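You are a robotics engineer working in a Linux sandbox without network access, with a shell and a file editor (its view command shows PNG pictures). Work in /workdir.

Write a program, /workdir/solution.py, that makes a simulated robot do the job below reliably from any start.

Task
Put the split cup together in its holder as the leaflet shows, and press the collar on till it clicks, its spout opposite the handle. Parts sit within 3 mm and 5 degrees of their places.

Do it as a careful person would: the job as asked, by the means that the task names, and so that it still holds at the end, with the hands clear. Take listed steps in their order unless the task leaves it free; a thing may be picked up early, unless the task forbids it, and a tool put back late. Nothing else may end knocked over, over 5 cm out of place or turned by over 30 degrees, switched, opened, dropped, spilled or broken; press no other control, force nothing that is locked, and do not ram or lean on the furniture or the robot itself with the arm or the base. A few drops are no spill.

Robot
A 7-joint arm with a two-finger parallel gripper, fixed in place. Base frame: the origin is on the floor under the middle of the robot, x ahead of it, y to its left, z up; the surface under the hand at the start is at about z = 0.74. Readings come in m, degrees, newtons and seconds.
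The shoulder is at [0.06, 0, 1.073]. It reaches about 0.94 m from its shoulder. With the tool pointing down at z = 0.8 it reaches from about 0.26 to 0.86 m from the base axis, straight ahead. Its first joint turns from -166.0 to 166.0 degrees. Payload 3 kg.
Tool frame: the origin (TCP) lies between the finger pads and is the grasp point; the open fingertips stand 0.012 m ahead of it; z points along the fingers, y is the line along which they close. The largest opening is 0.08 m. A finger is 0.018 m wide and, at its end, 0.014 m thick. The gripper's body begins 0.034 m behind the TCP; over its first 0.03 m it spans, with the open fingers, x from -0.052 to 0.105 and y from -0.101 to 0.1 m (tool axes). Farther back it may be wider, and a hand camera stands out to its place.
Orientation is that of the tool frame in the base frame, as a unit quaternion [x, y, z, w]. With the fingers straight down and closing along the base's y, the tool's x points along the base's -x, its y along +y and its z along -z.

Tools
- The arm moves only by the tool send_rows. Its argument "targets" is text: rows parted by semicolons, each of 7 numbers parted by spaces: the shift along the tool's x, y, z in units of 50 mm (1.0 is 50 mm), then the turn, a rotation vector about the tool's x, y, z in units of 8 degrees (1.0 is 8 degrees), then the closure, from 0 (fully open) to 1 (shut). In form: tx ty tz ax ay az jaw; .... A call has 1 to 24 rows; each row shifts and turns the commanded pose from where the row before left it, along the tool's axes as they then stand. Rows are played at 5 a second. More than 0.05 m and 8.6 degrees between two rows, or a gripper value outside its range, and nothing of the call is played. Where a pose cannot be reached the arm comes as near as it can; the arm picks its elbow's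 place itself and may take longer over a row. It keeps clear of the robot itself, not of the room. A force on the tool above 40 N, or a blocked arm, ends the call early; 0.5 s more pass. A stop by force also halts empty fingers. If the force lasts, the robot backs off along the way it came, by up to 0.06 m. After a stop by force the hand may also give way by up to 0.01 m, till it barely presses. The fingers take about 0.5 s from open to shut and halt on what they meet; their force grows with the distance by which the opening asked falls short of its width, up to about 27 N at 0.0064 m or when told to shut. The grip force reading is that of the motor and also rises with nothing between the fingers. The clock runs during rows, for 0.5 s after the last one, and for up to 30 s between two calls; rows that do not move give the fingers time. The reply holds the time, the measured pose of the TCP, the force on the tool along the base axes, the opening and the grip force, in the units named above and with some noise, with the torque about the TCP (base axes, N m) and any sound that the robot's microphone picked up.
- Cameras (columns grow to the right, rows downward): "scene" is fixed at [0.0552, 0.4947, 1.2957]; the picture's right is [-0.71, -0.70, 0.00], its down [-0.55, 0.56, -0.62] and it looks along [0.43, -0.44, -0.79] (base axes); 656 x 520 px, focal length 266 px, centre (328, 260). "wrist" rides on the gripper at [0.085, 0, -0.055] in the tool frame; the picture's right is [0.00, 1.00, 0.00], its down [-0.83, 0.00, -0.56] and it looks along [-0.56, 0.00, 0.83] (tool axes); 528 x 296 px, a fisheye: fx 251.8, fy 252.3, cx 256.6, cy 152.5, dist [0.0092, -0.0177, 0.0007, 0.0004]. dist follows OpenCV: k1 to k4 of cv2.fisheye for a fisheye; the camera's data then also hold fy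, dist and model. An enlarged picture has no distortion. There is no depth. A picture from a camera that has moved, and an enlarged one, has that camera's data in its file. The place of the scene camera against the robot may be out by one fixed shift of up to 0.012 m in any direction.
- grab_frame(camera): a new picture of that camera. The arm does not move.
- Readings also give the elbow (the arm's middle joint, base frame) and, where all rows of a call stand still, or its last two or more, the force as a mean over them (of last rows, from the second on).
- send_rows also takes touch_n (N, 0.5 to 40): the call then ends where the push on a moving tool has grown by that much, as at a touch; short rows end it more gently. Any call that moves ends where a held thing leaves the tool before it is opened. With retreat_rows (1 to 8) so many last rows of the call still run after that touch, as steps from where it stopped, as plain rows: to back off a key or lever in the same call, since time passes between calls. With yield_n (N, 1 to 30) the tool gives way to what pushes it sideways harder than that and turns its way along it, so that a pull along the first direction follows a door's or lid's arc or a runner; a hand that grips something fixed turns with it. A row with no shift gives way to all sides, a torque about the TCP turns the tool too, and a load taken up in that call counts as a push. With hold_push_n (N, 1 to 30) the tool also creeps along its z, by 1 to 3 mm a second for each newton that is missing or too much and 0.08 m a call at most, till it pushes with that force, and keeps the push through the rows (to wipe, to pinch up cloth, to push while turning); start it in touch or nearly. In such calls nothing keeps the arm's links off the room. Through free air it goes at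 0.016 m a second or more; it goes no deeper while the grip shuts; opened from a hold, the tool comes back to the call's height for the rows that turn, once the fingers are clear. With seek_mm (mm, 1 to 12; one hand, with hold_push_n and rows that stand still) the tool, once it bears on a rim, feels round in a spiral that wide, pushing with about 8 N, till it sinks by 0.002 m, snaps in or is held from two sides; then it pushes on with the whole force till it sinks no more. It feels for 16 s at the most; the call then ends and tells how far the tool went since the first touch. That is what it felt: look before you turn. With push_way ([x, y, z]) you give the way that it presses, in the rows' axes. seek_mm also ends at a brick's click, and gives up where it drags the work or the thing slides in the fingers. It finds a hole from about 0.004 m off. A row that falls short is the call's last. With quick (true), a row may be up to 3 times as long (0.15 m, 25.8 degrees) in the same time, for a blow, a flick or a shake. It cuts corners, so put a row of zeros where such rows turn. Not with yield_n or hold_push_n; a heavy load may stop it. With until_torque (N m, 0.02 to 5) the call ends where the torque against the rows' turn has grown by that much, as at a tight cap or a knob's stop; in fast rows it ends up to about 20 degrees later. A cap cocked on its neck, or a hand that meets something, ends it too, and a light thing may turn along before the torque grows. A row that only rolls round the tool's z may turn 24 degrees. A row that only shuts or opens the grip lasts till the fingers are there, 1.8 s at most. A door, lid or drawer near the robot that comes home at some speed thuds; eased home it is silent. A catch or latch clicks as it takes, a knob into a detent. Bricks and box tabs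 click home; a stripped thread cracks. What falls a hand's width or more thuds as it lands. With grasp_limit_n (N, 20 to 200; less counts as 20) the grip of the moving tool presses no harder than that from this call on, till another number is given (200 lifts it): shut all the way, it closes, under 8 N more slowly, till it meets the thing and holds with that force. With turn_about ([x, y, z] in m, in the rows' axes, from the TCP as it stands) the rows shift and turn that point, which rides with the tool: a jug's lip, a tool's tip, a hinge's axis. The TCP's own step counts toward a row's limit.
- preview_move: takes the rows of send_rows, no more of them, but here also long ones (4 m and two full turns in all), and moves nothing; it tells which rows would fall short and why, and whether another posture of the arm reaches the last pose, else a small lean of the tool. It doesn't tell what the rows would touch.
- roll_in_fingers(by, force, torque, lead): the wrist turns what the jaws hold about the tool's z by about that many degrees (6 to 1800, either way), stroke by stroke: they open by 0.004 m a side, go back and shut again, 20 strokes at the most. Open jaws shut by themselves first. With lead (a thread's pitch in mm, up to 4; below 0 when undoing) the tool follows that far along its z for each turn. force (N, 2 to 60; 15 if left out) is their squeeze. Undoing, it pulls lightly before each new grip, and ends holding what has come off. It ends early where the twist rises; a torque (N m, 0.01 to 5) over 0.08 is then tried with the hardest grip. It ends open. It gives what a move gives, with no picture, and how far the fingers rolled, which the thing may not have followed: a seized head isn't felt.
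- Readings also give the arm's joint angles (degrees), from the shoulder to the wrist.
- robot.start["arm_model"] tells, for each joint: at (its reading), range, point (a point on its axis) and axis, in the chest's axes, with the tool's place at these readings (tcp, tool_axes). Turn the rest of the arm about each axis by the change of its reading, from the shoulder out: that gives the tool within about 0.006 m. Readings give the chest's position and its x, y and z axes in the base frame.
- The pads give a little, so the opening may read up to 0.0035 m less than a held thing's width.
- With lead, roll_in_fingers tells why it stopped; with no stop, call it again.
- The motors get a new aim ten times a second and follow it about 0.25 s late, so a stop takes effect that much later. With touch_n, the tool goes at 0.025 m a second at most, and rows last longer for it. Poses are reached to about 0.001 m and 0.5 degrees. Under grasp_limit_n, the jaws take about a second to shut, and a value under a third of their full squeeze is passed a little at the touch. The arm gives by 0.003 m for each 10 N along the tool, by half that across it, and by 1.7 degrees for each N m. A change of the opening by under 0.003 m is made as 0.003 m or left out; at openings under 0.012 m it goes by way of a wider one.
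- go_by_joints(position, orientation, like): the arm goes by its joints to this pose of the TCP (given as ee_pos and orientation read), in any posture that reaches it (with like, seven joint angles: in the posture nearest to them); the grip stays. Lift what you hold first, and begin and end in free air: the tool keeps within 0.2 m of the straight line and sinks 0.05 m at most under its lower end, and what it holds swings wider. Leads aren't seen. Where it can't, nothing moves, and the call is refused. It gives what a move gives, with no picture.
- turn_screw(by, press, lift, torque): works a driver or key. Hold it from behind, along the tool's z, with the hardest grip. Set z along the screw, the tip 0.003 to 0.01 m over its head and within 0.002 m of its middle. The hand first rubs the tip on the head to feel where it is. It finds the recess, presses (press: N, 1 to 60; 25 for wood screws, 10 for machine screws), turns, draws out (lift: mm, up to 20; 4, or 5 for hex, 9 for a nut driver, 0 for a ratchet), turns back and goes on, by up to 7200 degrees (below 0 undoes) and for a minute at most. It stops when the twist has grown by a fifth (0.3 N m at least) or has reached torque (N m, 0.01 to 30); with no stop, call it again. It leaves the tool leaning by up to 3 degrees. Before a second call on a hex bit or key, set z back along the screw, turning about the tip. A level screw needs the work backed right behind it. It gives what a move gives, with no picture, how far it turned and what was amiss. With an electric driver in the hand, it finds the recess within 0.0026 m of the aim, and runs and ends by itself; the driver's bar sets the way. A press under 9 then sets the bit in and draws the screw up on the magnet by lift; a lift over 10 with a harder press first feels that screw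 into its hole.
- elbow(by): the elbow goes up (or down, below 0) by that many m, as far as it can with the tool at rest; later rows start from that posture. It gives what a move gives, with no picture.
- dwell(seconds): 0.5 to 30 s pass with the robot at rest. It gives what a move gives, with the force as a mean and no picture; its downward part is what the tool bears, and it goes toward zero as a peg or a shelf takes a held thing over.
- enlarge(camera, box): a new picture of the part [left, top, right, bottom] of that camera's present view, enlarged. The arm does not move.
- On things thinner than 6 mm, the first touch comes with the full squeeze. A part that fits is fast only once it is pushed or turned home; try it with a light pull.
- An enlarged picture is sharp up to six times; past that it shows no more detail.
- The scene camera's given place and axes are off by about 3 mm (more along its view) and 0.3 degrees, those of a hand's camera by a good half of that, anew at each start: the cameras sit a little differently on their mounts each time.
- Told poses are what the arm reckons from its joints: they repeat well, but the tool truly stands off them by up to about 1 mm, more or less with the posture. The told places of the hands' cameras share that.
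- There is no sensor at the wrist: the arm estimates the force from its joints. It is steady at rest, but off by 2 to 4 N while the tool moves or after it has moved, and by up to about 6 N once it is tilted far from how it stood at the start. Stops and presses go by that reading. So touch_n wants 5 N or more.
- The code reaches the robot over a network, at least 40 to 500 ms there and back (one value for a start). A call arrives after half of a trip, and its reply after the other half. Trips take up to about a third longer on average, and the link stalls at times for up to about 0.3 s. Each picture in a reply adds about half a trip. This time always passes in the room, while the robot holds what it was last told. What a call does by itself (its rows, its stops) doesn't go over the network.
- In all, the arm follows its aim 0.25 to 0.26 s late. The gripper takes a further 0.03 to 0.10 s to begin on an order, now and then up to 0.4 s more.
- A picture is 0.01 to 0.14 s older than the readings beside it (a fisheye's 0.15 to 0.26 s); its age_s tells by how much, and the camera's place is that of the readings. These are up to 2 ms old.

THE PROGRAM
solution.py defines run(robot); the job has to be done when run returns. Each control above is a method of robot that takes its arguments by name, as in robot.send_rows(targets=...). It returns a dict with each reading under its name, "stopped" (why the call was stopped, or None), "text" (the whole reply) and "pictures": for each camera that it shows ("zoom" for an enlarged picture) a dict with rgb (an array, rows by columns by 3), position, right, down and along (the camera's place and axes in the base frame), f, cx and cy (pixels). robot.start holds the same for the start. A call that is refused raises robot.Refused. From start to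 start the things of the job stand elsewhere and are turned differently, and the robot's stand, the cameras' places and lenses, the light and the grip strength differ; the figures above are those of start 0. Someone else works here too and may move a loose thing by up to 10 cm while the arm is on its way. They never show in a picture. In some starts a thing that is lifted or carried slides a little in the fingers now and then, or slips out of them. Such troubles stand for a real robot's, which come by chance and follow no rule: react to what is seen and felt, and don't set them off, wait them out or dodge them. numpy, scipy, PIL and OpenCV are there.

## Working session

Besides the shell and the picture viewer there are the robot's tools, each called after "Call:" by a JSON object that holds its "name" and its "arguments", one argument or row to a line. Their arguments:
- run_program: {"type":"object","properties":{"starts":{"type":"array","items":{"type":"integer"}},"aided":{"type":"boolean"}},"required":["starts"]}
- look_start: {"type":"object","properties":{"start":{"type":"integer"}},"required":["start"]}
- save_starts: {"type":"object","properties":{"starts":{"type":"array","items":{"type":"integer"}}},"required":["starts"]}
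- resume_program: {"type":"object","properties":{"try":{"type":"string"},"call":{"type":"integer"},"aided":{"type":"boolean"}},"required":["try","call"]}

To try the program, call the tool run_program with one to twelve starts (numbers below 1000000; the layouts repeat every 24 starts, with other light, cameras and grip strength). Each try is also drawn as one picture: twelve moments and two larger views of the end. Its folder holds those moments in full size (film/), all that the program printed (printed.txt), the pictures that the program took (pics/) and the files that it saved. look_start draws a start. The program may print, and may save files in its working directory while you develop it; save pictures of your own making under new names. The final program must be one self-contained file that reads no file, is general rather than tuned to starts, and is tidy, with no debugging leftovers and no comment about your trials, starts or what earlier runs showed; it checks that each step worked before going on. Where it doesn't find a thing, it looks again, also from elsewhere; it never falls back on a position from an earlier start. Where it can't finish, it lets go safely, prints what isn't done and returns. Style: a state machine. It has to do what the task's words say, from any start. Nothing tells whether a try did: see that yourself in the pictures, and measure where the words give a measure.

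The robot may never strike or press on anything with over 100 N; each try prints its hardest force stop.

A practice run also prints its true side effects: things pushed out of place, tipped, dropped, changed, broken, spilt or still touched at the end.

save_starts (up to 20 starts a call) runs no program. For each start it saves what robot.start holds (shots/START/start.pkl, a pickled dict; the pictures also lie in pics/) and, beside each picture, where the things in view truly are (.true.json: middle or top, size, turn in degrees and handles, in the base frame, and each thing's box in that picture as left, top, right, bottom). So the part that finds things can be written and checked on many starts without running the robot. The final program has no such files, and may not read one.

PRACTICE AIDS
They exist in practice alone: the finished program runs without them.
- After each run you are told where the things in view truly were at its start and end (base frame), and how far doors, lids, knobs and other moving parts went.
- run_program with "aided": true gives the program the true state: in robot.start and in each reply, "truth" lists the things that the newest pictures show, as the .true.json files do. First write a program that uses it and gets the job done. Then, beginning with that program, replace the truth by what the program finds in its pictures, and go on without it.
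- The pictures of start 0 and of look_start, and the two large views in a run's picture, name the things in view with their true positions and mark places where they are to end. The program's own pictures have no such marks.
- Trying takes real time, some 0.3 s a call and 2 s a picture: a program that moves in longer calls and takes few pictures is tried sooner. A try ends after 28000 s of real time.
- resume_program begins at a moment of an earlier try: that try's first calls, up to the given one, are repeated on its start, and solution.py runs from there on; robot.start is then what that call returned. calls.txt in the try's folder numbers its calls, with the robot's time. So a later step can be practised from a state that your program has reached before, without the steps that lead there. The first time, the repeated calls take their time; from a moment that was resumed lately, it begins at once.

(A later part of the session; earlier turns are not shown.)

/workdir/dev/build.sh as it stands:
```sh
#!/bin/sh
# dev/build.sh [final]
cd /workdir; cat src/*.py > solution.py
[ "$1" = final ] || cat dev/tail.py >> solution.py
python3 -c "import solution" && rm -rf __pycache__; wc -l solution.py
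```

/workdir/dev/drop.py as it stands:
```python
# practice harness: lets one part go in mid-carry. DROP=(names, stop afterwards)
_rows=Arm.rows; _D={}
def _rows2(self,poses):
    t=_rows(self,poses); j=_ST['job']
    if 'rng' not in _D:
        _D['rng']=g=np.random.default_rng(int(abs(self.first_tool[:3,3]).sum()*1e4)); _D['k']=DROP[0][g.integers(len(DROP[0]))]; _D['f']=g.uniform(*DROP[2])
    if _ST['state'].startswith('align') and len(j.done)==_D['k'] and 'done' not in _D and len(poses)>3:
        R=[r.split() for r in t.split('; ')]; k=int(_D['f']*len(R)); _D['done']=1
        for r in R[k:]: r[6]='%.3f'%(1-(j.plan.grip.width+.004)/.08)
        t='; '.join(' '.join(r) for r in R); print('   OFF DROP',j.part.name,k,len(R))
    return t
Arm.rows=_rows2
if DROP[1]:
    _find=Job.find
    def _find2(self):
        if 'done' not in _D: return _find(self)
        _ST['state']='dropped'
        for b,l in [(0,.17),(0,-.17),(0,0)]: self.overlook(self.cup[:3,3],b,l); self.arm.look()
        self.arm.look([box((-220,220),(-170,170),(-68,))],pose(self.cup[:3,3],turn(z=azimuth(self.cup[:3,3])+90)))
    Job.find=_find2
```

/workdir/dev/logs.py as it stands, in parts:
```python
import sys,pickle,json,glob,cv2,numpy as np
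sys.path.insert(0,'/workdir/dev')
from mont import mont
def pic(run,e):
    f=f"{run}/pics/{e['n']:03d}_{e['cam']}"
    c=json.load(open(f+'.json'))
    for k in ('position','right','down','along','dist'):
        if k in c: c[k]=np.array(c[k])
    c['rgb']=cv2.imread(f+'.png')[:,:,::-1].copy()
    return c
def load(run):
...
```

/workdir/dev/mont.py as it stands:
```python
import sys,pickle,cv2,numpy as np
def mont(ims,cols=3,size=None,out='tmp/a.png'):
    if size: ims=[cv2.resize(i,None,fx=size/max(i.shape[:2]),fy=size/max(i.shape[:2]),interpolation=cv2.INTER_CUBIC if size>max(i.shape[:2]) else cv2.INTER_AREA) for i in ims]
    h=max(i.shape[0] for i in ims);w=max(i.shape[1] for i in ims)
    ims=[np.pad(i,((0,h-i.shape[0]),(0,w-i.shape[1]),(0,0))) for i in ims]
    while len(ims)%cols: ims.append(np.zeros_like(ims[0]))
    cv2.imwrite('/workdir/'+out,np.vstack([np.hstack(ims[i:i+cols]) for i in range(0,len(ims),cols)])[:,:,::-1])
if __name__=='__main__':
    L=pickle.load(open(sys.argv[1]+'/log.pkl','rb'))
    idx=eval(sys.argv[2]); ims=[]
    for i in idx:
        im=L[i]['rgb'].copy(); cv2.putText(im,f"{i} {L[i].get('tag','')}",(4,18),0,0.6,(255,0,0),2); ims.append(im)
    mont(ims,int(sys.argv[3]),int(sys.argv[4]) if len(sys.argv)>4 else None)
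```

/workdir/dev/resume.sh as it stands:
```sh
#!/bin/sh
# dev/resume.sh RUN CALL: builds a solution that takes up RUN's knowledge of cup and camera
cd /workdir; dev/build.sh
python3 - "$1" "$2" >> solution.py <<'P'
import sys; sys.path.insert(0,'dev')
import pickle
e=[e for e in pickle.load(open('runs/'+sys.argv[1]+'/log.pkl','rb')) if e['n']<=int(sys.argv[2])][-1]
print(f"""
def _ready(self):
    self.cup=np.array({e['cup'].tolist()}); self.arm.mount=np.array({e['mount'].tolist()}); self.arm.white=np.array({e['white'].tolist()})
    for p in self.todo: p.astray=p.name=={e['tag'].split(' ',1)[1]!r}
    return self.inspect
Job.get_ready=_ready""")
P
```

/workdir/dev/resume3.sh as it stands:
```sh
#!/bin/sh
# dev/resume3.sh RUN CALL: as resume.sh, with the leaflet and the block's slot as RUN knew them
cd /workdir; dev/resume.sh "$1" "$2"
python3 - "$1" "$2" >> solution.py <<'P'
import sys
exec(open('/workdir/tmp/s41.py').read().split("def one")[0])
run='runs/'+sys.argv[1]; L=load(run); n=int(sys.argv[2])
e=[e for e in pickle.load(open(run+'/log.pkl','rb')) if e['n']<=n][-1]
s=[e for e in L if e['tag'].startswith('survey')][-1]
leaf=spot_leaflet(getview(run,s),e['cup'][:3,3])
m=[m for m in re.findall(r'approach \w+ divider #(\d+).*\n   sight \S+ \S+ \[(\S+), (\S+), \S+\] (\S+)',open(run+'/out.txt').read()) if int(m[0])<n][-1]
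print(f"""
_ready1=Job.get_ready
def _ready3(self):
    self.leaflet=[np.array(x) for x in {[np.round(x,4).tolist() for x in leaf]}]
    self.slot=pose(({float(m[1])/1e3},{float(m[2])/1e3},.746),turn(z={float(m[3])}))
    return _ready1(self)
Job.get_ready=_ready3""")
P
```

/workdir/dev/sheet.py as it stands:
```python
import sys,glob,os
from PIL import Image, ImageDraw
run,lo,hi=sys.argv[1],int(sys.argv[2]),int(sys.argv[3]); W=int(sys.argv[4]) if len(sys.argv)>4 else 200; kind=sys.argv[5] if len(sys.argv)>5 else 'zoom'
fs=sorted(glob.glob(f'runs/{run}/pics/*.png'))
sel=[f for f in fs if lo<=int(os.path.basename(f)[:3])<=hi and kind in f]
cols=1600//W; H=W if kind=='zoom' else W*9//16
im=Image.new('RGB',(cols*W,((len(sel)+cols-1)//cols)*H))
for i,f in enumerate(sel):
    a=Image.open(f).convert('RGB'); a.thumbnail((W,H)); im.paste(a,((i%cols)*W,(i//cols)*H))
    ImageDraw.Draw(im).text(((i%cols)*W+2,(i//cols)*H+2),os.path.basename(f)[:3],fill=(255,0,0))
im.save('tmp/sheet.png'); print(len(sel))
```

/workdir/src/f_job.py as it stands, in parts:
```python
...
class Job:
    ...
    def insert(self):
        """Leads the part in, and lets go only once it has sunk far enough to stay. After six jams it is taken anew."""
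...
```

View /workdir/tmp/a.png

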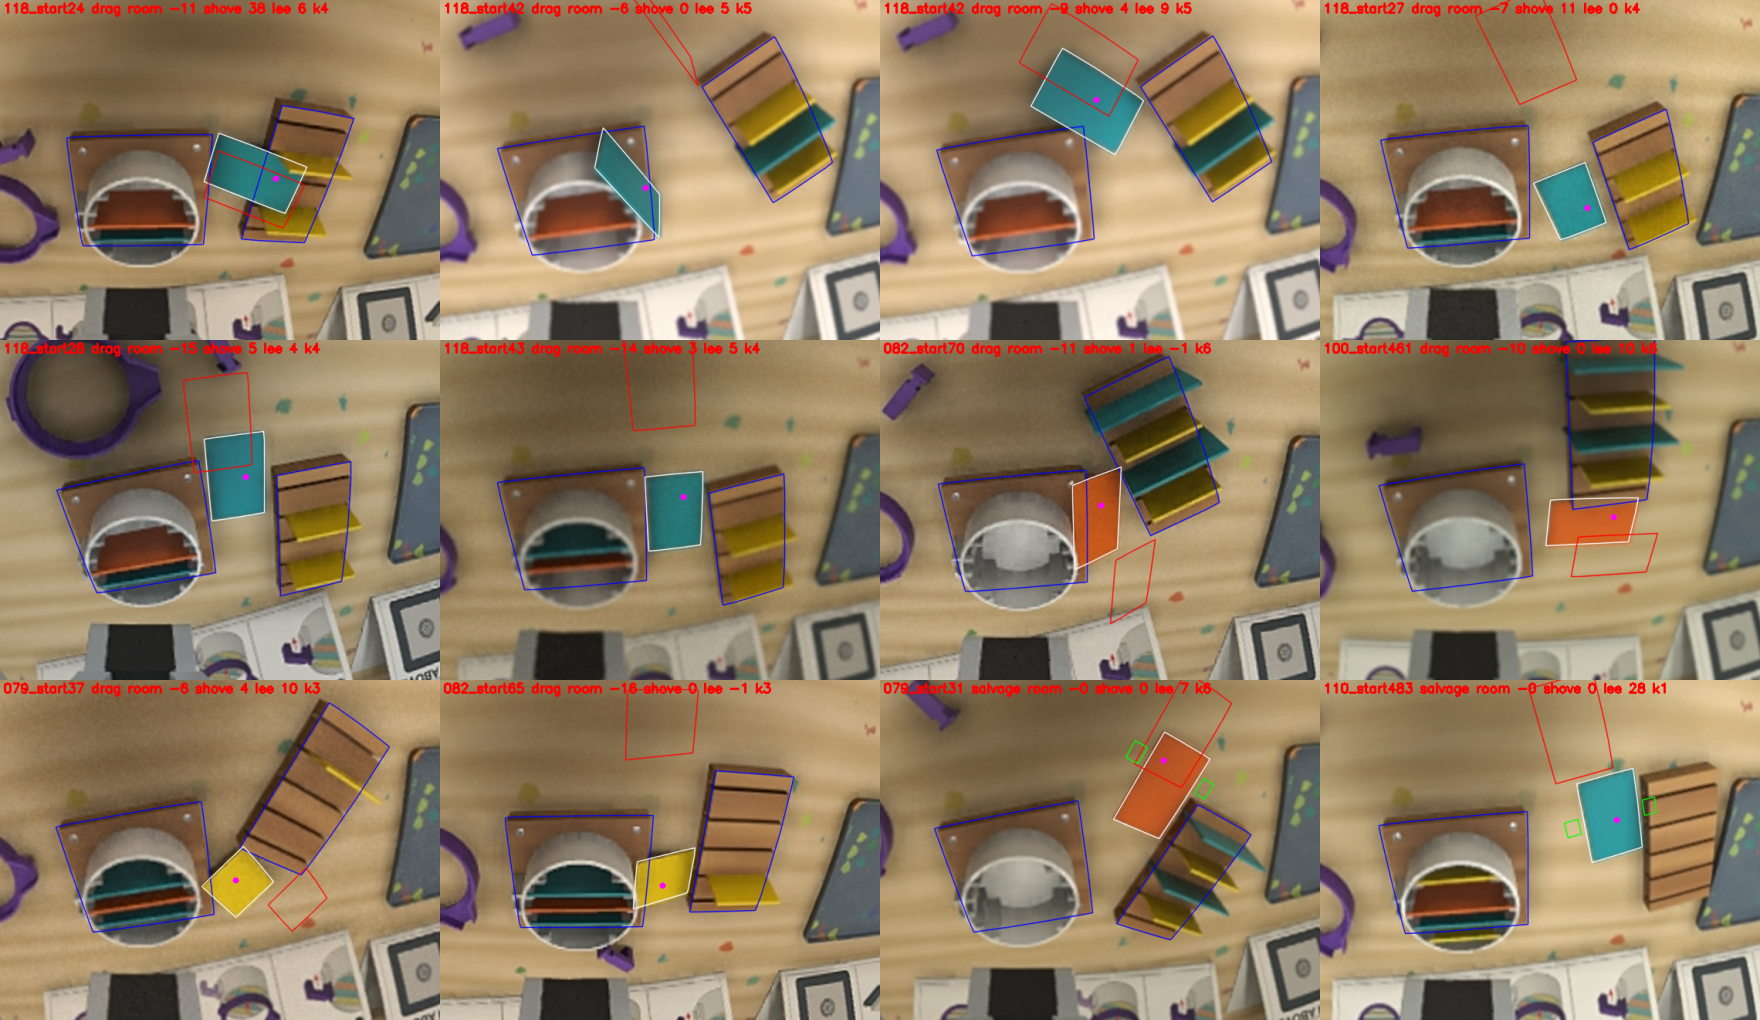

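```bash
cd /workdir && dev/resume3.sh 118_start24 81
```

```text
1929 solution.py
```

Call:
{"name": "resume_program", "arguments": {
  "try": "118_start24",
  "call": 81
}}

```text
start 24: the program ran to its end; ended at 495 s after 207 calls; force stops 0; side effects: none; picture: runs/120_start24/film.png
truly, at the start (base frame, m): short divider middle [0.355, 0.499, 0.775], turned -53.0 degrees; medium divider middle [0.279, 0.44, 0.775], turned -53.0 degrees; long divider middle [0.381, 0.518, 0.775], turned -53.0 degrees; medium divider middle [0.33, 0.479, 0.775], turned -53.0 degrees; short divider middle [0.304, 0.46, 0.775], turned -53.0 degrees; slide-in handle middle [0.503, 0.245, 0.756], turned -30.0 degrees; spout collar middle [0.593, 0.287, 0.752], turned -47.0 degrees; split cup body middle [0.457, 0.373, 0.777], turned -45.0 degrees
truly, at the end (base frame, m): short divider middle [0.43, 0.352, 0.779], turned -45.0 degrees; medium divider middle [0.467, 0.388, 0.779], turned -45.0 degrees; long divider middle [0.454, 0.376, 0.779], turned -45.0 degrees; medium divider middle [0.443, 0.364, 0.779], turned 135.0 degrees; short divider middle [0.479, 0.4, 0.779], turned -45.0 degrees; slide-in handle middle [0.508, 0.322, 0.782], turned -45.0 degrees; spout collar middle [0.451, 0.38, 0.812], turned -45.0 degrees; split cup body middle [0.457, 0.374, 0.777], turned -45.0 degrees; slotted block middle [0.33, 0.483, 0.751], turned -53.0 degrees; split cup leaflet middle [0.648, 0.547, 0.873], turned -39.0 degrees
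Done: the dividers and the handle are in their seats, and the collar has clicked. END t494 calls 207
```

```bash
cd /workdir && python3 dev/sum.py 120; grep -v "mouth\|hold\|cup \[" runs/120_start24/out.txt | cut -c1-110 | grep -A1 "^search\|^size_up\|^drag\|^salvage"; python3 dev/sheet.py 120_start24 95 300 330 wrist
```

```text
24 OK t494  lon:. med:H.f?ZDH.f?ZDH.f?ZVSCUlAI. sho:faglAI.fagbfaglAI. | sho/grasp#21 OFF [-1.7, -0.6, -2.5, 0.3, 0.0, -0.3] [41.9, 27.6, 17.7, 131.3, -20.9 | sho/lift#25 slid -2.6 | sho/grasp#59 OFF [-1.7, -0.7, -3.2, -0.1, -0.1, 0.3] [39.6, 34.5, 18.7, 118.5, -20. | sho/back_off#61 OFF [1.5, 0.7, 3.6, 0.0, 0.0, -0.1] [38.2, 31.0, 20.5, 119.6, -19.4, 3 | med/salvage#102 touch [-0.5, -0.2, -5.0] [0.2, -0.5, -0.1]
search medium divider #7 t128 Q [-21.1, 25.8, 61.3, 130.5, -34.8, 41.8, -70.0]
   sight t88 n157 [357.0, 439.0, 759.0] 123.0 0.87
size_up medium divider #15 t143 Q [-70.7, -19.6, 124.4, 130.1, 24.5, 41.2, -119.3]
   plan [0.0, 10.0, 29.0] w 0.058 tilt 23.0 goal [471.0, 375.0, 810.0]
drag medium divider #16 t143 Q [-70.7, -19.6, 124.4, 130.1, 24.5, 41.2, -119.3]
find short divider #16 t143 Q [-70.7, -19.6, 124.4, 130.1, 24.5, 41.2, -119.3]
--
search medium divider #45 t206
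   sight t90 n157 [360.0, 439.0, 759.0] 128.0 0.91
size_up medium divider #53 t221 Q [-10.3, 25.8, 64.3, 129.0, -34.2, 44.4, -78.5]
   plan [0.0, 10.0, 29.0] w 0.058 tilt 23.0 goal [471.0, 376.0, 810.0]
drag medium divider #54 t221 Q [-10.3, 25.8, 64.3, 129.0, -34.2, 44.4, -78.5]
find short divider #54 t221 Q [-10.3, 25.8, 64.3, 129.0, -34.2, 44.4, -78.5]
--
search medium divider #93 t301
   sight t90 n157 [360.0, 439.0, 758.0] 128.0 0.93
size_up medium divider #101 t316 Q [-13.3, 29.3, 67.6, 128.5, -38.8, 46.6, -75.4]
   plan [-20.0, 10.0, 29.0] w 0.058 tilt 23.0 goal [471.0, 376.0, 810.0]
salvage medium divider #102 t316 Q [-13.3, 29.3, 67.6, 128.5, -38.8, 46.6, -75.4]
   touch [-0.5, -0.2, -5.0] [0.2, -0.5, -0.1]
9
```

View /workdir/tmp/sheet.png

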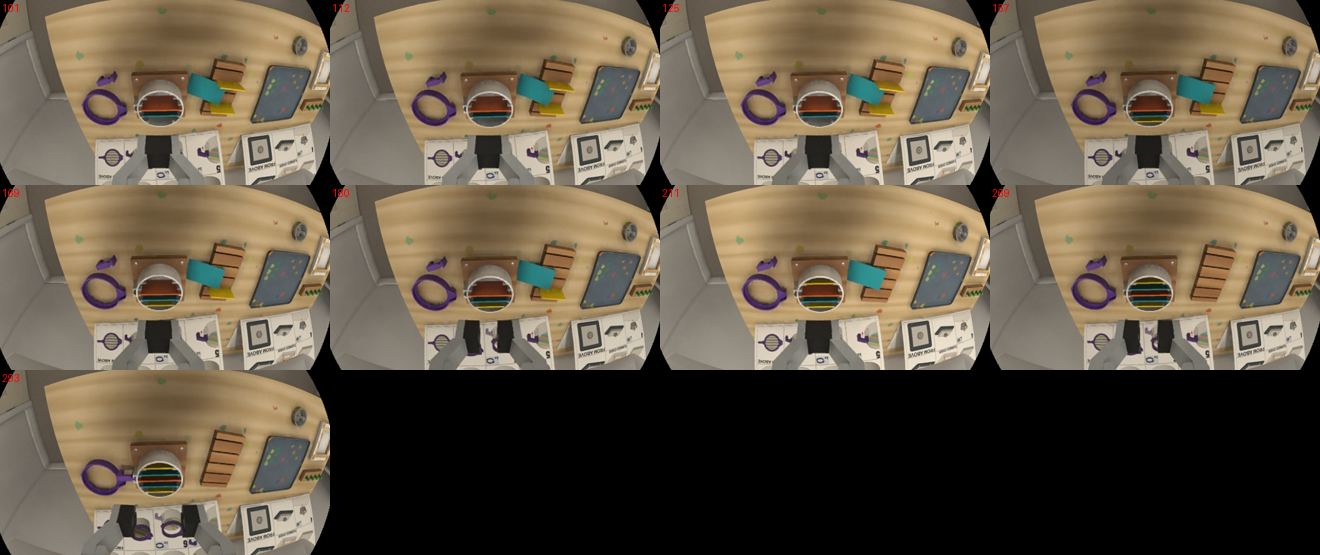

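```bash
cd /workdir && rm -rf src_v12 && cp -r src src_v12 && dev/build.sh && echo 'DROP=([0,0,1,2,3],False,(0.08,0.45))' >> solution.py && cat dev/drop.py >> solution.py
```

```text
1929 solution.py
```

Call:
{"name": "run_program", "arguments": {
  "starts": [48,50,53,54,55,56,57,58,60,63,64,68]
}}

```text
start 48: the program ran to its end; ended at 432 s after 263 calls; force stops 0; side effects: none; picture: runs/121_start48/film.png
truly, at the start (base frame, m): short divider middle [0.355, 0.499, 0.775], turned -53.0 degrees; medium divider middle [0.279, 0.44, 0.775], turned -53.0 degrees; long divider middle [0.381, 0.518, 0.775], turned -53.0 degrees; medium divider middle [0.33, 0.479, 0.775], turned -53.0 degrees; short divider middle [0.304, 0.46, 0.775], turned -53.0 degrees; slide-in handle middle [0.503, 0.245, 0.756], turned -30.0 degrees; spout collar middle [0.593, 0.287, 0.752], turned -47.0 degrees; split cup body middle [0.457, 0.373, 0.777], turned -45.0 degrees; slotted block middle [0.33, 0.479, 0.751], turned -53.0 degrees
truly, at the end (base frame, m): short divider middle [0.478, 0.401, 0.779], turned -44.0 degrees; medium divider middle [0.442, 0.364, 0.779], turned -44.0 degrees; long divider middle [0.454, 0.377, 0.779], turned -44.0 degrees; medium divider middle [0.466, 0.388, 0.779], turned -44.0 degrees; short divider middle [0.43, 0.353, 0.779], turned -44.0 degrees; slide-in handle middle [0.509, 0.323, 0.782], turned -44.0 degrees; spout collar middle [0.451, 0.38, 0.812], turned -45.0 degrees; split cup body middle [0.457, 0.374, 0.777], turned -44.0 degrees; slotted block middle [0.331, 0.48, 0.751], turned -53.0 degrees; split cup leaflet middle [0.648, 0.547, 0.873], turned -39.0 degrees
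Done: the dividers and the handle are in their seats, and the collar has clicked. END t432 calls 263

start 50: the program ran to its end; ended at 676 s after 346 calls; force stops 0; side effects: none; picture: runs/121_start50/film.png
truly, at the start (base frame, m): short divider middle [0.521, 0.583, 0.775], turned -17.0 degrees; medium divider middle [0.492, 0.491, 0.775], turned -17.0 degrees; long divider middle [0.53, 0.613, 0.775], turned -17.0 degrees; medium divider middle [0.511, 0.552, 0.775], turned -17.0 degrees; short divider middle [0.502, 0.522, 0.775], turned -17.0 degrees; slide-in handle middle [0.617, 0.28, 0.756], turned 173.0 degrees; spout collar middle [0.788, 0.325, 0.752], turned -160.0 degrees
truly, at the end (base frame, m): short divider middle [0.69, 0.471, 0.779], turned 135.0 degrees; medium divider middle [0.679, 0.459, 0.779], turned 135.0 degrees; long divider middle [0.666, 0.447, 0.779], turned 135.0 degrees; medium divider middle [0.655, 0.435, 0.779], turned 135.0 degrees; short divider middle [0.643, 0.423, 0.779], turned 135.0 degrees; slide-in handle middle [0.721, 0.394, 0.782], turned -45.0 degrees; spout collar middle [0.664, 0.45, 0.812], turned -45.0 degrees; split cup body middle [0.669, 0.444, 0.777], turned -45.0 degrees; slotted block middle [0.501, 0.545, 0.751], turned -13.0 degrees; split cup leaflet middle [0.852, 0.645, 0.873], turned -62.0 degrees
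Done: the dividers and the handle are in their seats, and the collar has clicked. END t676 calls 346

start 53: the program ran to its end; ended at 614 s after 291 calls; force stops 0; side effects: none; picture: runs/121_start53/film.png
truly, at the start (base frame, m): short divider middle [0.003, 0.524, 0.775], turned 0.0 degrees; medium divider middle [0.003, 0.428, 0.775], turned 0.0 degrees; long divider middle [0.004, 0.556, 0.775], turned 0.0 degrees; medium divider middle [0.003, 0.492, 0.775], turned 0.0 degrees; short divider middle [0.003, 0.46, 0.775], turned 0.0 degrees; slide-in handle middle [0.198, 0.479, 0.756], turned 177.0 degrees; spout collar middle [0.36, 0.595, 0.752], turned 44.0 degrees; pouring strainer middle [-0.245, 0.427, 0.757], turned 0.0 degrees; slotted block middle [0.003, 0.492, 0.751], turned 0.0 degrees; drip tray middle [-0.245, 0.602, 0.747], turned 0.0 degrees; small white canvas middle [-0.465, 0.497, 0.748], turned 0.0 degrees
truly, at the end (base frame, m): short divider middle [0.154, 0.621, 0.779], turned 0.0 degrees; medium divider middle [0.156, 0.57, 0.779], turned 0.0 degrees; long divider middle [0.155, 0.587, 0.779], turned 0.0 degrees; medium divider middle [0.156, 0.604, 0.779], turned 0.0 degrees; short divider middle [0.155, 0.553, 0.779], turned 0.0 degrees; slide-in handle middle [0.231, 0.588, 0.782], turned 0.0 degrees; spout collar middle [0.151, 0.587, 0.812], turned -1.0 degrees; split cup body middle [0.159, 0.587, 0.777], turned 0.0 degrees; slotted block middle [-0.011, 0.555, 0.751], turned 18.0 degrees; split cup leaflet middle [0.158, 0.872, 0.873], turned -9.0 degrees
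Done: the dividers and the handle are in their seats, and the collar has clicked. END t614 calls 291

start 54: the program ran to its end; ended at 594 s after 277 calls; force stops 0; side effects: none; picture: runs/121_start54/film.png
truly, at the start (base frame, m): short divider middle [0.499, 0.544, 0.775], turned -38.0 degrees; medium divider middle [0.439, 0.469, 0.775], turned -38.0 degrees; long divider middle [0.519, 0.569, 0.775], turned -38.0 degrees; medium divider middle [0.479, 0.519, 0.775], turned -38.0 degrees; short divider middle [0.459, 0.494, 0.775], turned -38.0 degrees; slide-in handle middle [0.738, 0.199, 0.756], turned -117.0 degrees; spout collar middle [0.801, 0.319, 0.752], turned -158.0 degrees; slotted block middle [0.479, 0.519, 0.751], turned -38.0 degrees
truly, at the end (base frame, m): short divider middle [0.644, 0.421, 0.779], turned 137.0 degrees; medium divider middle [0.678, 0.459, 0.779], turned 136.0 degrees; long divider middle [0.667, 0.446, 0.779], turned 136.0 degrees; medium divider middle [0.656, 0.434, 0.779], turned 136.0 degrees; short divider middle [0.691, 0.471, 0.779], turned 136.0 degrees; slide-in handle middle [0.722, 0.394, 0.782], turned -44.0 degrees; spout collar middle [0.664, 0.45, 0.812], turned -44.0 degrees; split cup body middle [0.67, 0.444, 0.777], turned -44.0 degrees; slotted block middle [0.48, 0.52, 0.751], turned -39.0 degrees; split cup leaflet middle [0.867, 0.635, 0.873], turned -45.0 degrees
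Done: the dividers and the handle are in their seats, and the collar has clicked. END t594 calls 277

start 55: the program ran to its end; ended at 846 s after 390 calls; force stops 1, the hardest at 40 N; side effects: none; picture: runs/121_start55/film.png
truly, at the start (base frame, m): short divider middle [0.466, 0.462, 0.775], turned -80.0 degrees; medium divider middle [0.372, 0.445, 0.775], turned -80.0 degrees; long divider middle [0.498, 0.468, 0.775], turned -80.0 degrees; medium divider middle [0.435, 0.457, 0.775], turned -80.0 degrees; short divider middle [0.403, 0.451, 0.775], turned -80.0 degrees; slide-in handle middle [0.42, 0.151, 0.756], turned -106.0 degrees; spout collar middle [0.587, 0.122, 0.752], turned 61.0 degrees; pouring strainer middle [0.129, 0.475, 0.757], turned -45.0 degrees; drip tray middle [0.253, 0.599, 0.747], turned -45.0 degrees; slotted block middle [0.435, 0.457, 0.751], turned -80.0 degrees
truly, at the end (base frame, m): short divider middle [0.549, 0.33, 0.779], turned -44.0 degrees; medium divider middle [0.538, 0.317, 0.779], turned -44.0 degrees; long divider middle [0.525, 0.305, 0.779], turned -44.0 degrees; medium divider middle [0.513, 0.294, 0.779], turned -44.0 degrees; short divider middle [0.502, 0.281, 0.779], turned -44.0 degrees; slide-in handle middle [0.58, 0.252, 0.782], turned -44.0 degrees; spout collar middle [0.522, 0.309, 0.812], turned -45.0 degrees; split cup body middle [0.528, 0.303, 0.777], turned -44.0 degrees; slotted block middle [0.434, 0.458, 0.751], turned -80.0 degrees; split cup leaflet middle [0.713, 0.511, 0.873], turned -54.0 degrees
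Done: the dividers and the handle are in their seats, and the collar has clicked. END t846 calls 390

start 56: the program ran to its end; ended at 355 s after 236 calls; force stops 0; side effects: none; picture: runs/121_start56/film.png
truly, at the start (base frame, m): short divider middle [-0.009, 0.803, 0.775], turned -4.0 degrees; medium divider middle [-0.017, 0.707, 0.775], turned -4.0 degrees; long divider middle [-0.007, 0.835, 0.775], turned -4.0 degrees; medium divider middle [-0.012, 0.771, 0.775], turned -4.0 degrees; short divider middle [-0.014, 0.739, 0.775], turned -4.0 degrees; slide-in handle middle [0.35, 0.597, 0.756], turned -129.0 degrees; spout collar middle [0.34, 0.723, 0.752], turned -3.0 degrees; pouring strainer middle [-0.245, 0.577, 0.757], turned 0.0 degrees; drip tray middle [-0.245, 0.752, 0.747], turned 0.0 degrees; slotted block middle [-0.012, 0.771, 0.751], turned -4.0 degrees; small white canvas middle [-0.465, 0.647, 0.748], turned 0.0 degrees
truly, at the end (base frame, m): short divider middle [0.153, 0.772, 0.779], turned 1.0 degrees; medium divider middle [0.154, 0.755, 0.779], turned 1.0 degrees; long divider middle [0.155, 0.737, 0.779], turned 1.0 degrees; medium divider middle [0.155, 0.721, 0.779], turned 1.0 degrees; short divider middle [0.155, 0.703, 0.779], turned 1.0 degrees; slide-in handle middle [0.231, 0.739, 0.782], turned 1.0 degrees; spout collar middle [0.15, 0.737, 0.812], turned 0.0 degrees; split cup body middle [0.159, 0.738, 0.777], turned 1.0 degrees; slotted block middle [-0.012, 0.78, 0.751], turned -4.0 degrees; split cup leaflet middle [0.13, 1.007, 0.873], turned 1.0 degrees
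Done: the dividers and the handle are in their seats, and the collar has clicked. END t355 calls 236

start 57: the program ran to its end; ended at 377 s after 242 calls; force stops 0; side effects: none; picture: runs/121_start57/film.png
truly, at the start (base frame, m): short divider middle [0.549, 0.559, 0.775], turned -80.0 degrees; medium divider middle [0.454, 0.542, 0.775], turned -80.0 degrees; long divider middle [0.58, 0.564, 0.775], turned -80.0 degrees; medium divider middle [0.517, 0.553, 0.775], turned -80.0 degrees; short divider middle [0.486, 0.548, 0.775], turned -80.0 degrees; slide-in handle middle [0.495, 0.366, 0.756], turned 91.0 degrees; spout collar middle [0.663, 0.202, 0.752], turned -26.0 degrees
truly, at the end (base frame, m): short divider middle [0.608, 0.387, 0.779], turned -45.0 degrees; medium divider middle [0.644, 0.423, 0.779], turned -45.0 degrees; long divider middle [0.631, 0.411, 0.779], turned -45.0 degrees; medium divider middle [0.62, 0.399, 0.779], turned -45.0 degrees; short divider middle [0.655, 0.436, 0.779], turned 135.0 degrees; slide-in handle middle [0.686, 0.358, 0.782], turned -45.0 degrees; spout collar middle [0.628, 0.415, 0.812], turned -45.0 degrees; split cup body middle [0.634, 0.409, 0.777], turned -45.0 degrees; slotted block middle [0.516, 0.553, 0.751], turned -81.0 degrees; split cup leaflet middle [0.83, 0.575, 0.873], turned -35.0 degrees
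Done: the dividers and the handle are in their seats, and the collar has clicked. END t377 calls 242

start 58: the program ran to its end; ended at 441 s after 247 calls; force stops 0; side effects: none; picture: runs/121_start58/film.png
truly, at the start (base frame, m): short divider middle [0.091, 0.677, 0.775], turned 3.0 degrees; medium divider middle [0.096, 0.581, 0.775], turned 3.0 degrees; long divider middle [0.09, 0.709, 0.775], turned 3.0 degrees; medium divider middle [0.093, 0.645, 0.775], turned 3.0 degrees; short divider middle [0.094, 0.613, 0.775], turned 3.0 degrees; slide-in handle middle [0.404, 0.606, 0.756], turned -99.0 degrees; spout collar middle [0.436, 0.707, 0.752], turned 180.0 degrees; slotted block middle [0.093, 0.645, 0.751], turned 3.0 degrees; pouring strainer middle [-0.145, 0.577, 0.757], turned 0.0 degrees
truly, at the end (base frame, m): short divider middle [0.256, 0.703, 0.779], turned -180.0 degrees; medium divider middle [0.256, 0.755, 0.779], turned -180.0 degrees; long divider middle [0.256, 0.737, 0.779], turned -180.0 degrees; medium divider middle [0.256, 0.72, 0.779], turned -180.0 degrees; short divider middle [0.255, 0.771, 0.779], turned 0.0 degrees; slide-in handle middle [0.332, 0.738, 0.782], turned 0.0 degrees; spout collar middle [0.251, 0.737, 0.812], turned 0.0 degrees; split cup body middle [0.259, 0.737, 0.777], turned 0.0 degrees; split cup leaflet middle [0.225, 0.955, 0.873], turned 12.0 degrees; slotted block middle [0.093, 0.646, 0.751], turned 2.0 degrees
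Done: the dividers and the handle are in their seats, and the collar has clicked. END t440 calls 247

start 60: the program ran to its end; ended at 555 s after 291 calls; force stops 0; side effects: none; picture: runs/121_start60/film.png
truly, at the start (base frame, m): short divider middle [0.118, 0.65, 0.775], turned 2.0 degrees; medium divider middle [0.121, 0.554, 0.775], turned 2.0 degrees; long divider middle [0.117, 0.682, 0.775], turned 2.0 degrees; medium divider middle [0.119, 0.618, 0.775], turned 2.0 degrees; short divider middle [0.12, 0.586, 0.775], turned 2.0 degrees; slide-in handle middle [0.285, 0.488, 0.756], turned 20.0 degrees; spout collar middle [0.442, 0.605, 0.752], turned -4.0 degrees
truly, at the end (base frame, m): short divider middle [0.256, 0.604, 0.779], turned -180.0 degrees; medium divider middle [0.255, 0.655, 0.779], turned -180.0 degrees; long divider middle [0.255, 0.638, 0.779], turned -180.0 degrees; medium divider middle [0.256, 0.621, 0.779], turned -180.0 degrees; short divider middle [0.254, 0.671, 0.779], turned -180.0 degrees; slide-in handle middle [0.332, 0.638, 0.782], turned 0.0 degrees; spout collar middle [0.251, 0.638, 0.812], turned 0.0 degrees; split cup body middle [0.259, 0.638, 0.777], turned 0.0 degrees; slotted block middle [0.118, 0.619, 0.751], turned 2.0 degrees; split cup leaflet middle [0.224, 0.909, 0.873], turned 13.0 degrees
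Done: the dividers and the handle are in their seats, and the collar has clicked. END t554 calls 291

start 63: the program ran to its end; ended at 562 s after 298 calls; force stops 0; side effects: none; picture: runs/121_start63/film.png
truly, at the start (base frame, m): short divider middle [0.532, 0.595, 0.775], turned -8.0 degrees; medium divider middle [0.52, 0.5, 0.775], turned -8.0 degrees; long divider middle [0.536, 0.627, 0.775], turned -8.0 degrees; medium divider middle [0.528, 0.564, 0.775], turned -8.0 degrees; short divider middle [0.524, 0.532, 0.775], turned -8.0 degrees; slide-in handle middle [0.705, 0.483, 0.756], turned 159.0 degrees; spout collar middle [0.682, 0.2, 0.752], turned -39.0 degrees
truly, at the end (base frame, m): short divider middle [0.655, 0.436, 0.779], turned 136.0 degrees; medium divider middle [0.644, 0.423, 0.779], turned 136.0 degrees; long divider middle [0.631, 0.412, 0.779], turned 136.0 degrees; medium divider middle [0.62, 0.399, 0.779], turned 136.0 degrees; short divider middle [0.608, 0.387, 0.779], turned 136.0 degrees; slide-in handle middle [0.686, 0.358, 0.782], turned -44.0 degrees; spout collar middle [0.628, 0.415, 0.812], turned -45.0 degrees; split cup body middle [0.634, 0.409, 0.777], turned -44.0 degrees; slotted block middle [0.521, 0.562, 0.751], turned -10.0 degrees; split cup leaflet middle [0.832, 0.573, 0.873], turned -44.0 degrees
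Done: the dividers and the handle are in their seats, and the collar has clicked. END t562 calls 298

start 64: the program ran to its end; ended at 549 s after 315 calls; force stops 0; side effects: none; picture: runs/121_start64/film.png
truly, at the start (base frame, m): short divider middle [0.797, 0.129, 0.775], turned -96.0 degrees; medium divider middle [0.702, 0.139, 0.775], turned -96.0 degrees; long divider middle [0.829, 0.125, 0.775], turned -96.0 degrees; medium divider middle [0.765, 0.132, 0.775], turned -96.0 degrees; short divider middle [0.733, 0.135, 0.775], turned -96.0 degrees; slide-in handle middle [0.603, 0.112, 0.756], turned 52.0 degrees; spout collar middle [0.883, -0.226, 0.752], turned 66.0 degrees; pouring strainer middle [0.627, 0.345, 0.757], turned -90.0 degrees
truly, at the end (base frame, m): short divider middle [0.821, -0.055, 0.779], turned -89.0 degrees; medium divider middle [0.804, -0.056, 0.779], turned -89.0 degrees; long divider middle [0.787, -0.056, 0.779], turned -89.0 degrees; medium divider middle [0.77, -0.057, 0.779], turned -89.0 degrees; short divider middle [0.753, -0.057, 0.779], turned -89.0 degrees; slide-in handle middle [0.789, -0.132, 0.782], turned -89.0 degrees; spout collar middle [0.787, -0.051, 0.812], turned -90.0 degrees; split cup body middle [0.787, -0.06, 0.777], turned -89.0 degrees; slotted block middle [0.764, 0.132, 0.751], turned -97.0 degrees; split cup leaflet middle [1.085, -0.062, 0.873], turned -93.0 degrees
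Done: the dividers and the handle are in their seats, and the collar has clicked. END t549 calls 315

start 68: the program ran to its end; ended at 636 s after 331 calls; force stops 0; side effects: none; picture: runs/121_start68/film.png
truly, at the start (base frame, m): short divider middle [-0.006, 0.709, 0.775], turned 6.0 degrees; medium divider middle [0.005, 0.613, 0.775], turned 6.0 degrees; long divider middle [-0.01, 0.741, 0.775], turned 6.0 degrees; medium divider middle [-0.003, 0.677, 0.775], turned 6.0 degrees; short divider middle [0.001, 0.645, 0.775], turned 6.0 degrees; slide-in handle middle [0.183, 0.516, 0.756], turned 23.0 degrees; spout collar middle [0.323, 0.69, 0.752], turned 166.0 degrees; pouring strainer middle [-0.245, 0.527, 0.757], turned 0.0 degrees; slotted block middle [-0.003, 0.677, 0.751], turned 6.0 degrees
truly, at the end (base frame, m): short divider middle [0.155, 0.721, 0.779], turned -180.0 degrees; medium divider middle [0.156, 0.705, 0.779], turned -180.0 degrees; long divider middle [0.155, 0.688, 0.779], turned 180.0 degrees; medium divider middle [0.155, 0.671, 0.779], turned -180.0 degrees; short divider middle [0.155, 0.654, 0.779], turned -180.0 degrees; slide-in handle middle [0.232, 0.688, 0.782], turned 0.0 degrees; spout collar middle [0.151, 0.688, 0.812], turned 0.0 degrees; split cup body middle [0.159, 0.688, 0.777], turned 0.0 degrees; slotted block middle [-0.012, 0.679, 0.751], turned 9.0 degrees; split cup leaflet middle [0.172, 0.963, 0.873], turned 14.0 degrees
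Done: the dividers and the handle are in their seats, and the collar has clicked. END t636 calls 331
```

```bash
cd /workdir && python3 dev/sum.py 121 | cut -c1-330; python3 tmp/s32.py 121
```

```text
48 OK t432  med:faglAR.f?faglAI.faglAI. col:faglBf?aglAI.KP. | med/align#49 OFF DROP medium divider 0 8 | med/align#49 sup 0.00 | col/lift#210 slid -5.7
50 OK t676  lon:sG.faglAR.f?ZVbf?ZD?ZVbf?ZD?ZVbf?ZD?ZVSCUlAI. | lon/align#26 OFF DROP long divider 6 23 | lon/align#26 sup 0.00 | lon/salvage#39 touch [1.7, -0.2, -44.3] [-0.1, -0.1, 1.5] | lon/salvage#74 touch [0.6, -0.6, -9.8] [-0.5, 0.7, -0.1] | lon/salvage#109 touch [0.2, -0.4, -8.0] [-0.4, 0.7, 0.2] | lon/salvage#145 touch 
53 OK t614  sho:faglAR.f?ZDfaglAI.H.f?ZD?ZD?ZVSCUlAI. | sho/align#105 OFF DROP short divider 10 24 | sho/align#105 HEARD thud [-1.2, 0.7, 1.8] | sho/align#105 sup 0.00 | sho/salvage#188 touch [-0.3, 0.4, -4.2] [-2.1, 0.0, 1.2]
54 OK t594  sho:faglAR.f?ZDfaglAI.H.f?ZD?ZVSCUlAI. | sho/align#102 OFF DROP short divider 9 24 | sho/align#102 HEARD thud [-1.2, 0.9, 1.1] | sho/align#102 sup 0.00 | sho/salvage#171 touch [-0.8, 0.3, -3.8] [-1.8, -0.9, 0.6]
55 OK t846  med:faglAI.faglAR.f?ZVS?ZVSCUlAI. sho:faglAR.f?ZDfaglAI.f?ZD?ZD?ZD?ZD?ZVSCUlAI. | med/align#72 STOP stopped in row 7: the held thing left the tool; the commanded pos | med/salvage#87 OFF [-2.8, -0.0, 1.7, -0.2, -1.0, -0.1] [-38.3, 34.8, 57.2, 133.1, 15. | med/salvage#110 touch [0.5, 0.2, -4.7] [-1.0, -0.8, 0.0] | sho
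56 OK t355  med:faglAI.faglAR.f?faglAI. | lon/pinch#22 sup 0.49 | med/align#73 OFF DROP medium divider 0 7 | med/align#73 sup 0.00
57 OK t377  sho:faglAR.f?ZVSCUlAI.faglAI. | sho/align#97 OFF DROP short divider 2 8 | sho/align#97 sup 0.02 | sho/salvage#111 touch [1.1, 1.1, -3.3] [0.0, -2.4, 4.7]
58 OK t440  sho:faglAR.f?ZVSCUlAI.faglAI. | lon/pinch#22 sup 0.54 | sho/align#99 OFF DROP short divider 5 24 | sho/align#99 sup 0.00 | han/lift#192 sup 0.46
60 OK t554  med:faglAR.f?ZVS?ZVSCUlAI.faglAI. col:fagbfaglAI.KP. | med/align#50 OFF DROP medium divider 8 24 | med/align#50 sup 0.00 | med/salvage#89 touch [-0.1, 0.3, -4.4] [-1.3, -0.7, 1.7] | col/grasp#247 touch [-0.1, -0.7, -11.3] [-1.9, -0.6, 1.0]
63 OK t562  lon:sG.faglAR.f?ZD?ZD?ZDf?ZD?ZVSCUlAI. | lon/align#26 OFF DROP long divider 4 22 | lon/align#26 sup 0.00 | lon/salvage#118 touch [1.4, 1.2, -4.6] [-0.3, 0.4, 2.2] | sho/lift#194 slid -9.0 | han/align#248 slid -4.3
64 OK t549  sho:faglAR.f?faglAI.fafafaf?ZD?ZVSCUlAI. col:faglR.f?aglAI.KP. | sho/align#97 OFF DROP short divider 0 8 | sho/align#97 sup 0.00 | sho/pinch#122 sup 0.44 | sho/salvage#182 touch [-0.4, -0.8, -4.9] [-0.5, -0.6, 0.1] | col/lift#262 STOP stopped in row 5: the held thing left the tool; the commanded pos
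68 OK t636  lon:sG.faglAR.f?ZD?ZDf?ZDf?ZD?ZD?ZD?ZVSCUlAI. | lon/align#27 OFF DROP long divider 10 24 | lon/align#27 HEARD thud [0.1, 0.4, 0.1] | lon/align#27 sup 0.01 | lon/salvage#169 touch [-0.3, 0.2, -4.5] [1.0, 0.2, 2.6]
12 12
```

```bash
cd /workdir && cat > dev/crop.py <<'P'
# dev/crop.py RUN...: the wrist pictures of the searches, cropped
import sys; sys.path.insert(0,'/workdir/dev')
from logs import *
I=[]
for r in sys.argv[1:]:
    L=load('runs/'+r)
    for e in L:
        if e['cam']=='wrist' and e['tag'].startswith('search'):
            im=cv2.resize(pic('runs/'+r,e)['rgb'],None,fx=2,fy=2,interpolation=cv2.INTER_CUBIC)[0:500,300:900].copy()
            cv2.putText(im,f"{r[4:]} {e['tag'][7:]} t{e['time']:.0f}",(4,22),0,0.8,(255,0,0),2); I.append(im)
mont(I,5,330)
P
python3 dev/crop.py 121_start53 121_start55 121_start68; grep -v "mouth\|hold\|cup \[" runs/121_start53/out.txt | cut -c1-110 | grep -A1 "^search\|^drag\|^approach"
```

```text
approach long divider #25 t48
   sight t0 n90 [4.0, 556.0, 775.0] -0.0 0.69
--
approach medium divider #50 t91
   sight t0 n90 [4.0, 492.0, 777.0] 180.0 0.86
--
approach medium divider #73 t132
   sight t1 n89 [4.0, 427.0, 777.0] 180.0 0.88
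--
approach short divider #96 t174
   sight t0 n90 [2.0, 524.0, 775.0] 180.0 0.84
--
search short divider #111 t202
   sight t62 n152 [62.0, 573.0, 754.0] 90.0 0.84
--
drag short divider #120 t220 Q [21.0, 45.9, 72.7, 119.2, -54.1, 58.4, -67.1]
find short divider #120 t220 Q [21.0, 45.9, 72.7, 119.2, -54.1, 58.4, -67.1]
--
approach short divider #123 t239
   sight t1 n91 [3.0, 459.0, 775.0] -0.0 0.84
--
search short divider #149 t285
   sight t62 n152 [62.0, 573.0, 753.0] 90.0 0.79
--
drag short divider #158 t303
   touch [4.2, -0.5, -18.3] [-1.0, -0.1, 0.5]
search short divider #163 t331
   sight t66 n156 [62.0, 591.0, 752.0] 90.0 0.91
--
drag short divider #173 t350 Q [42.8, 26.6, 46.9, 118.6, -26.8, 45.8, -84.1]
   touch [4.4, 0.6, -18.7] [-0.7, -0.3, 2.5]
search short divider #178 t383
   sight t91 n179 [36.0, 669.0, 740.0] 86.0 0.84
--
approach handle #233 t497
   sight t0 n90 [197.0, 478.0, 757.0] 178.0 0.95
--
approach collar #258 t548
   sight t0 n90 [359.0, 594.0, 752.0] 44.0 0.97
```

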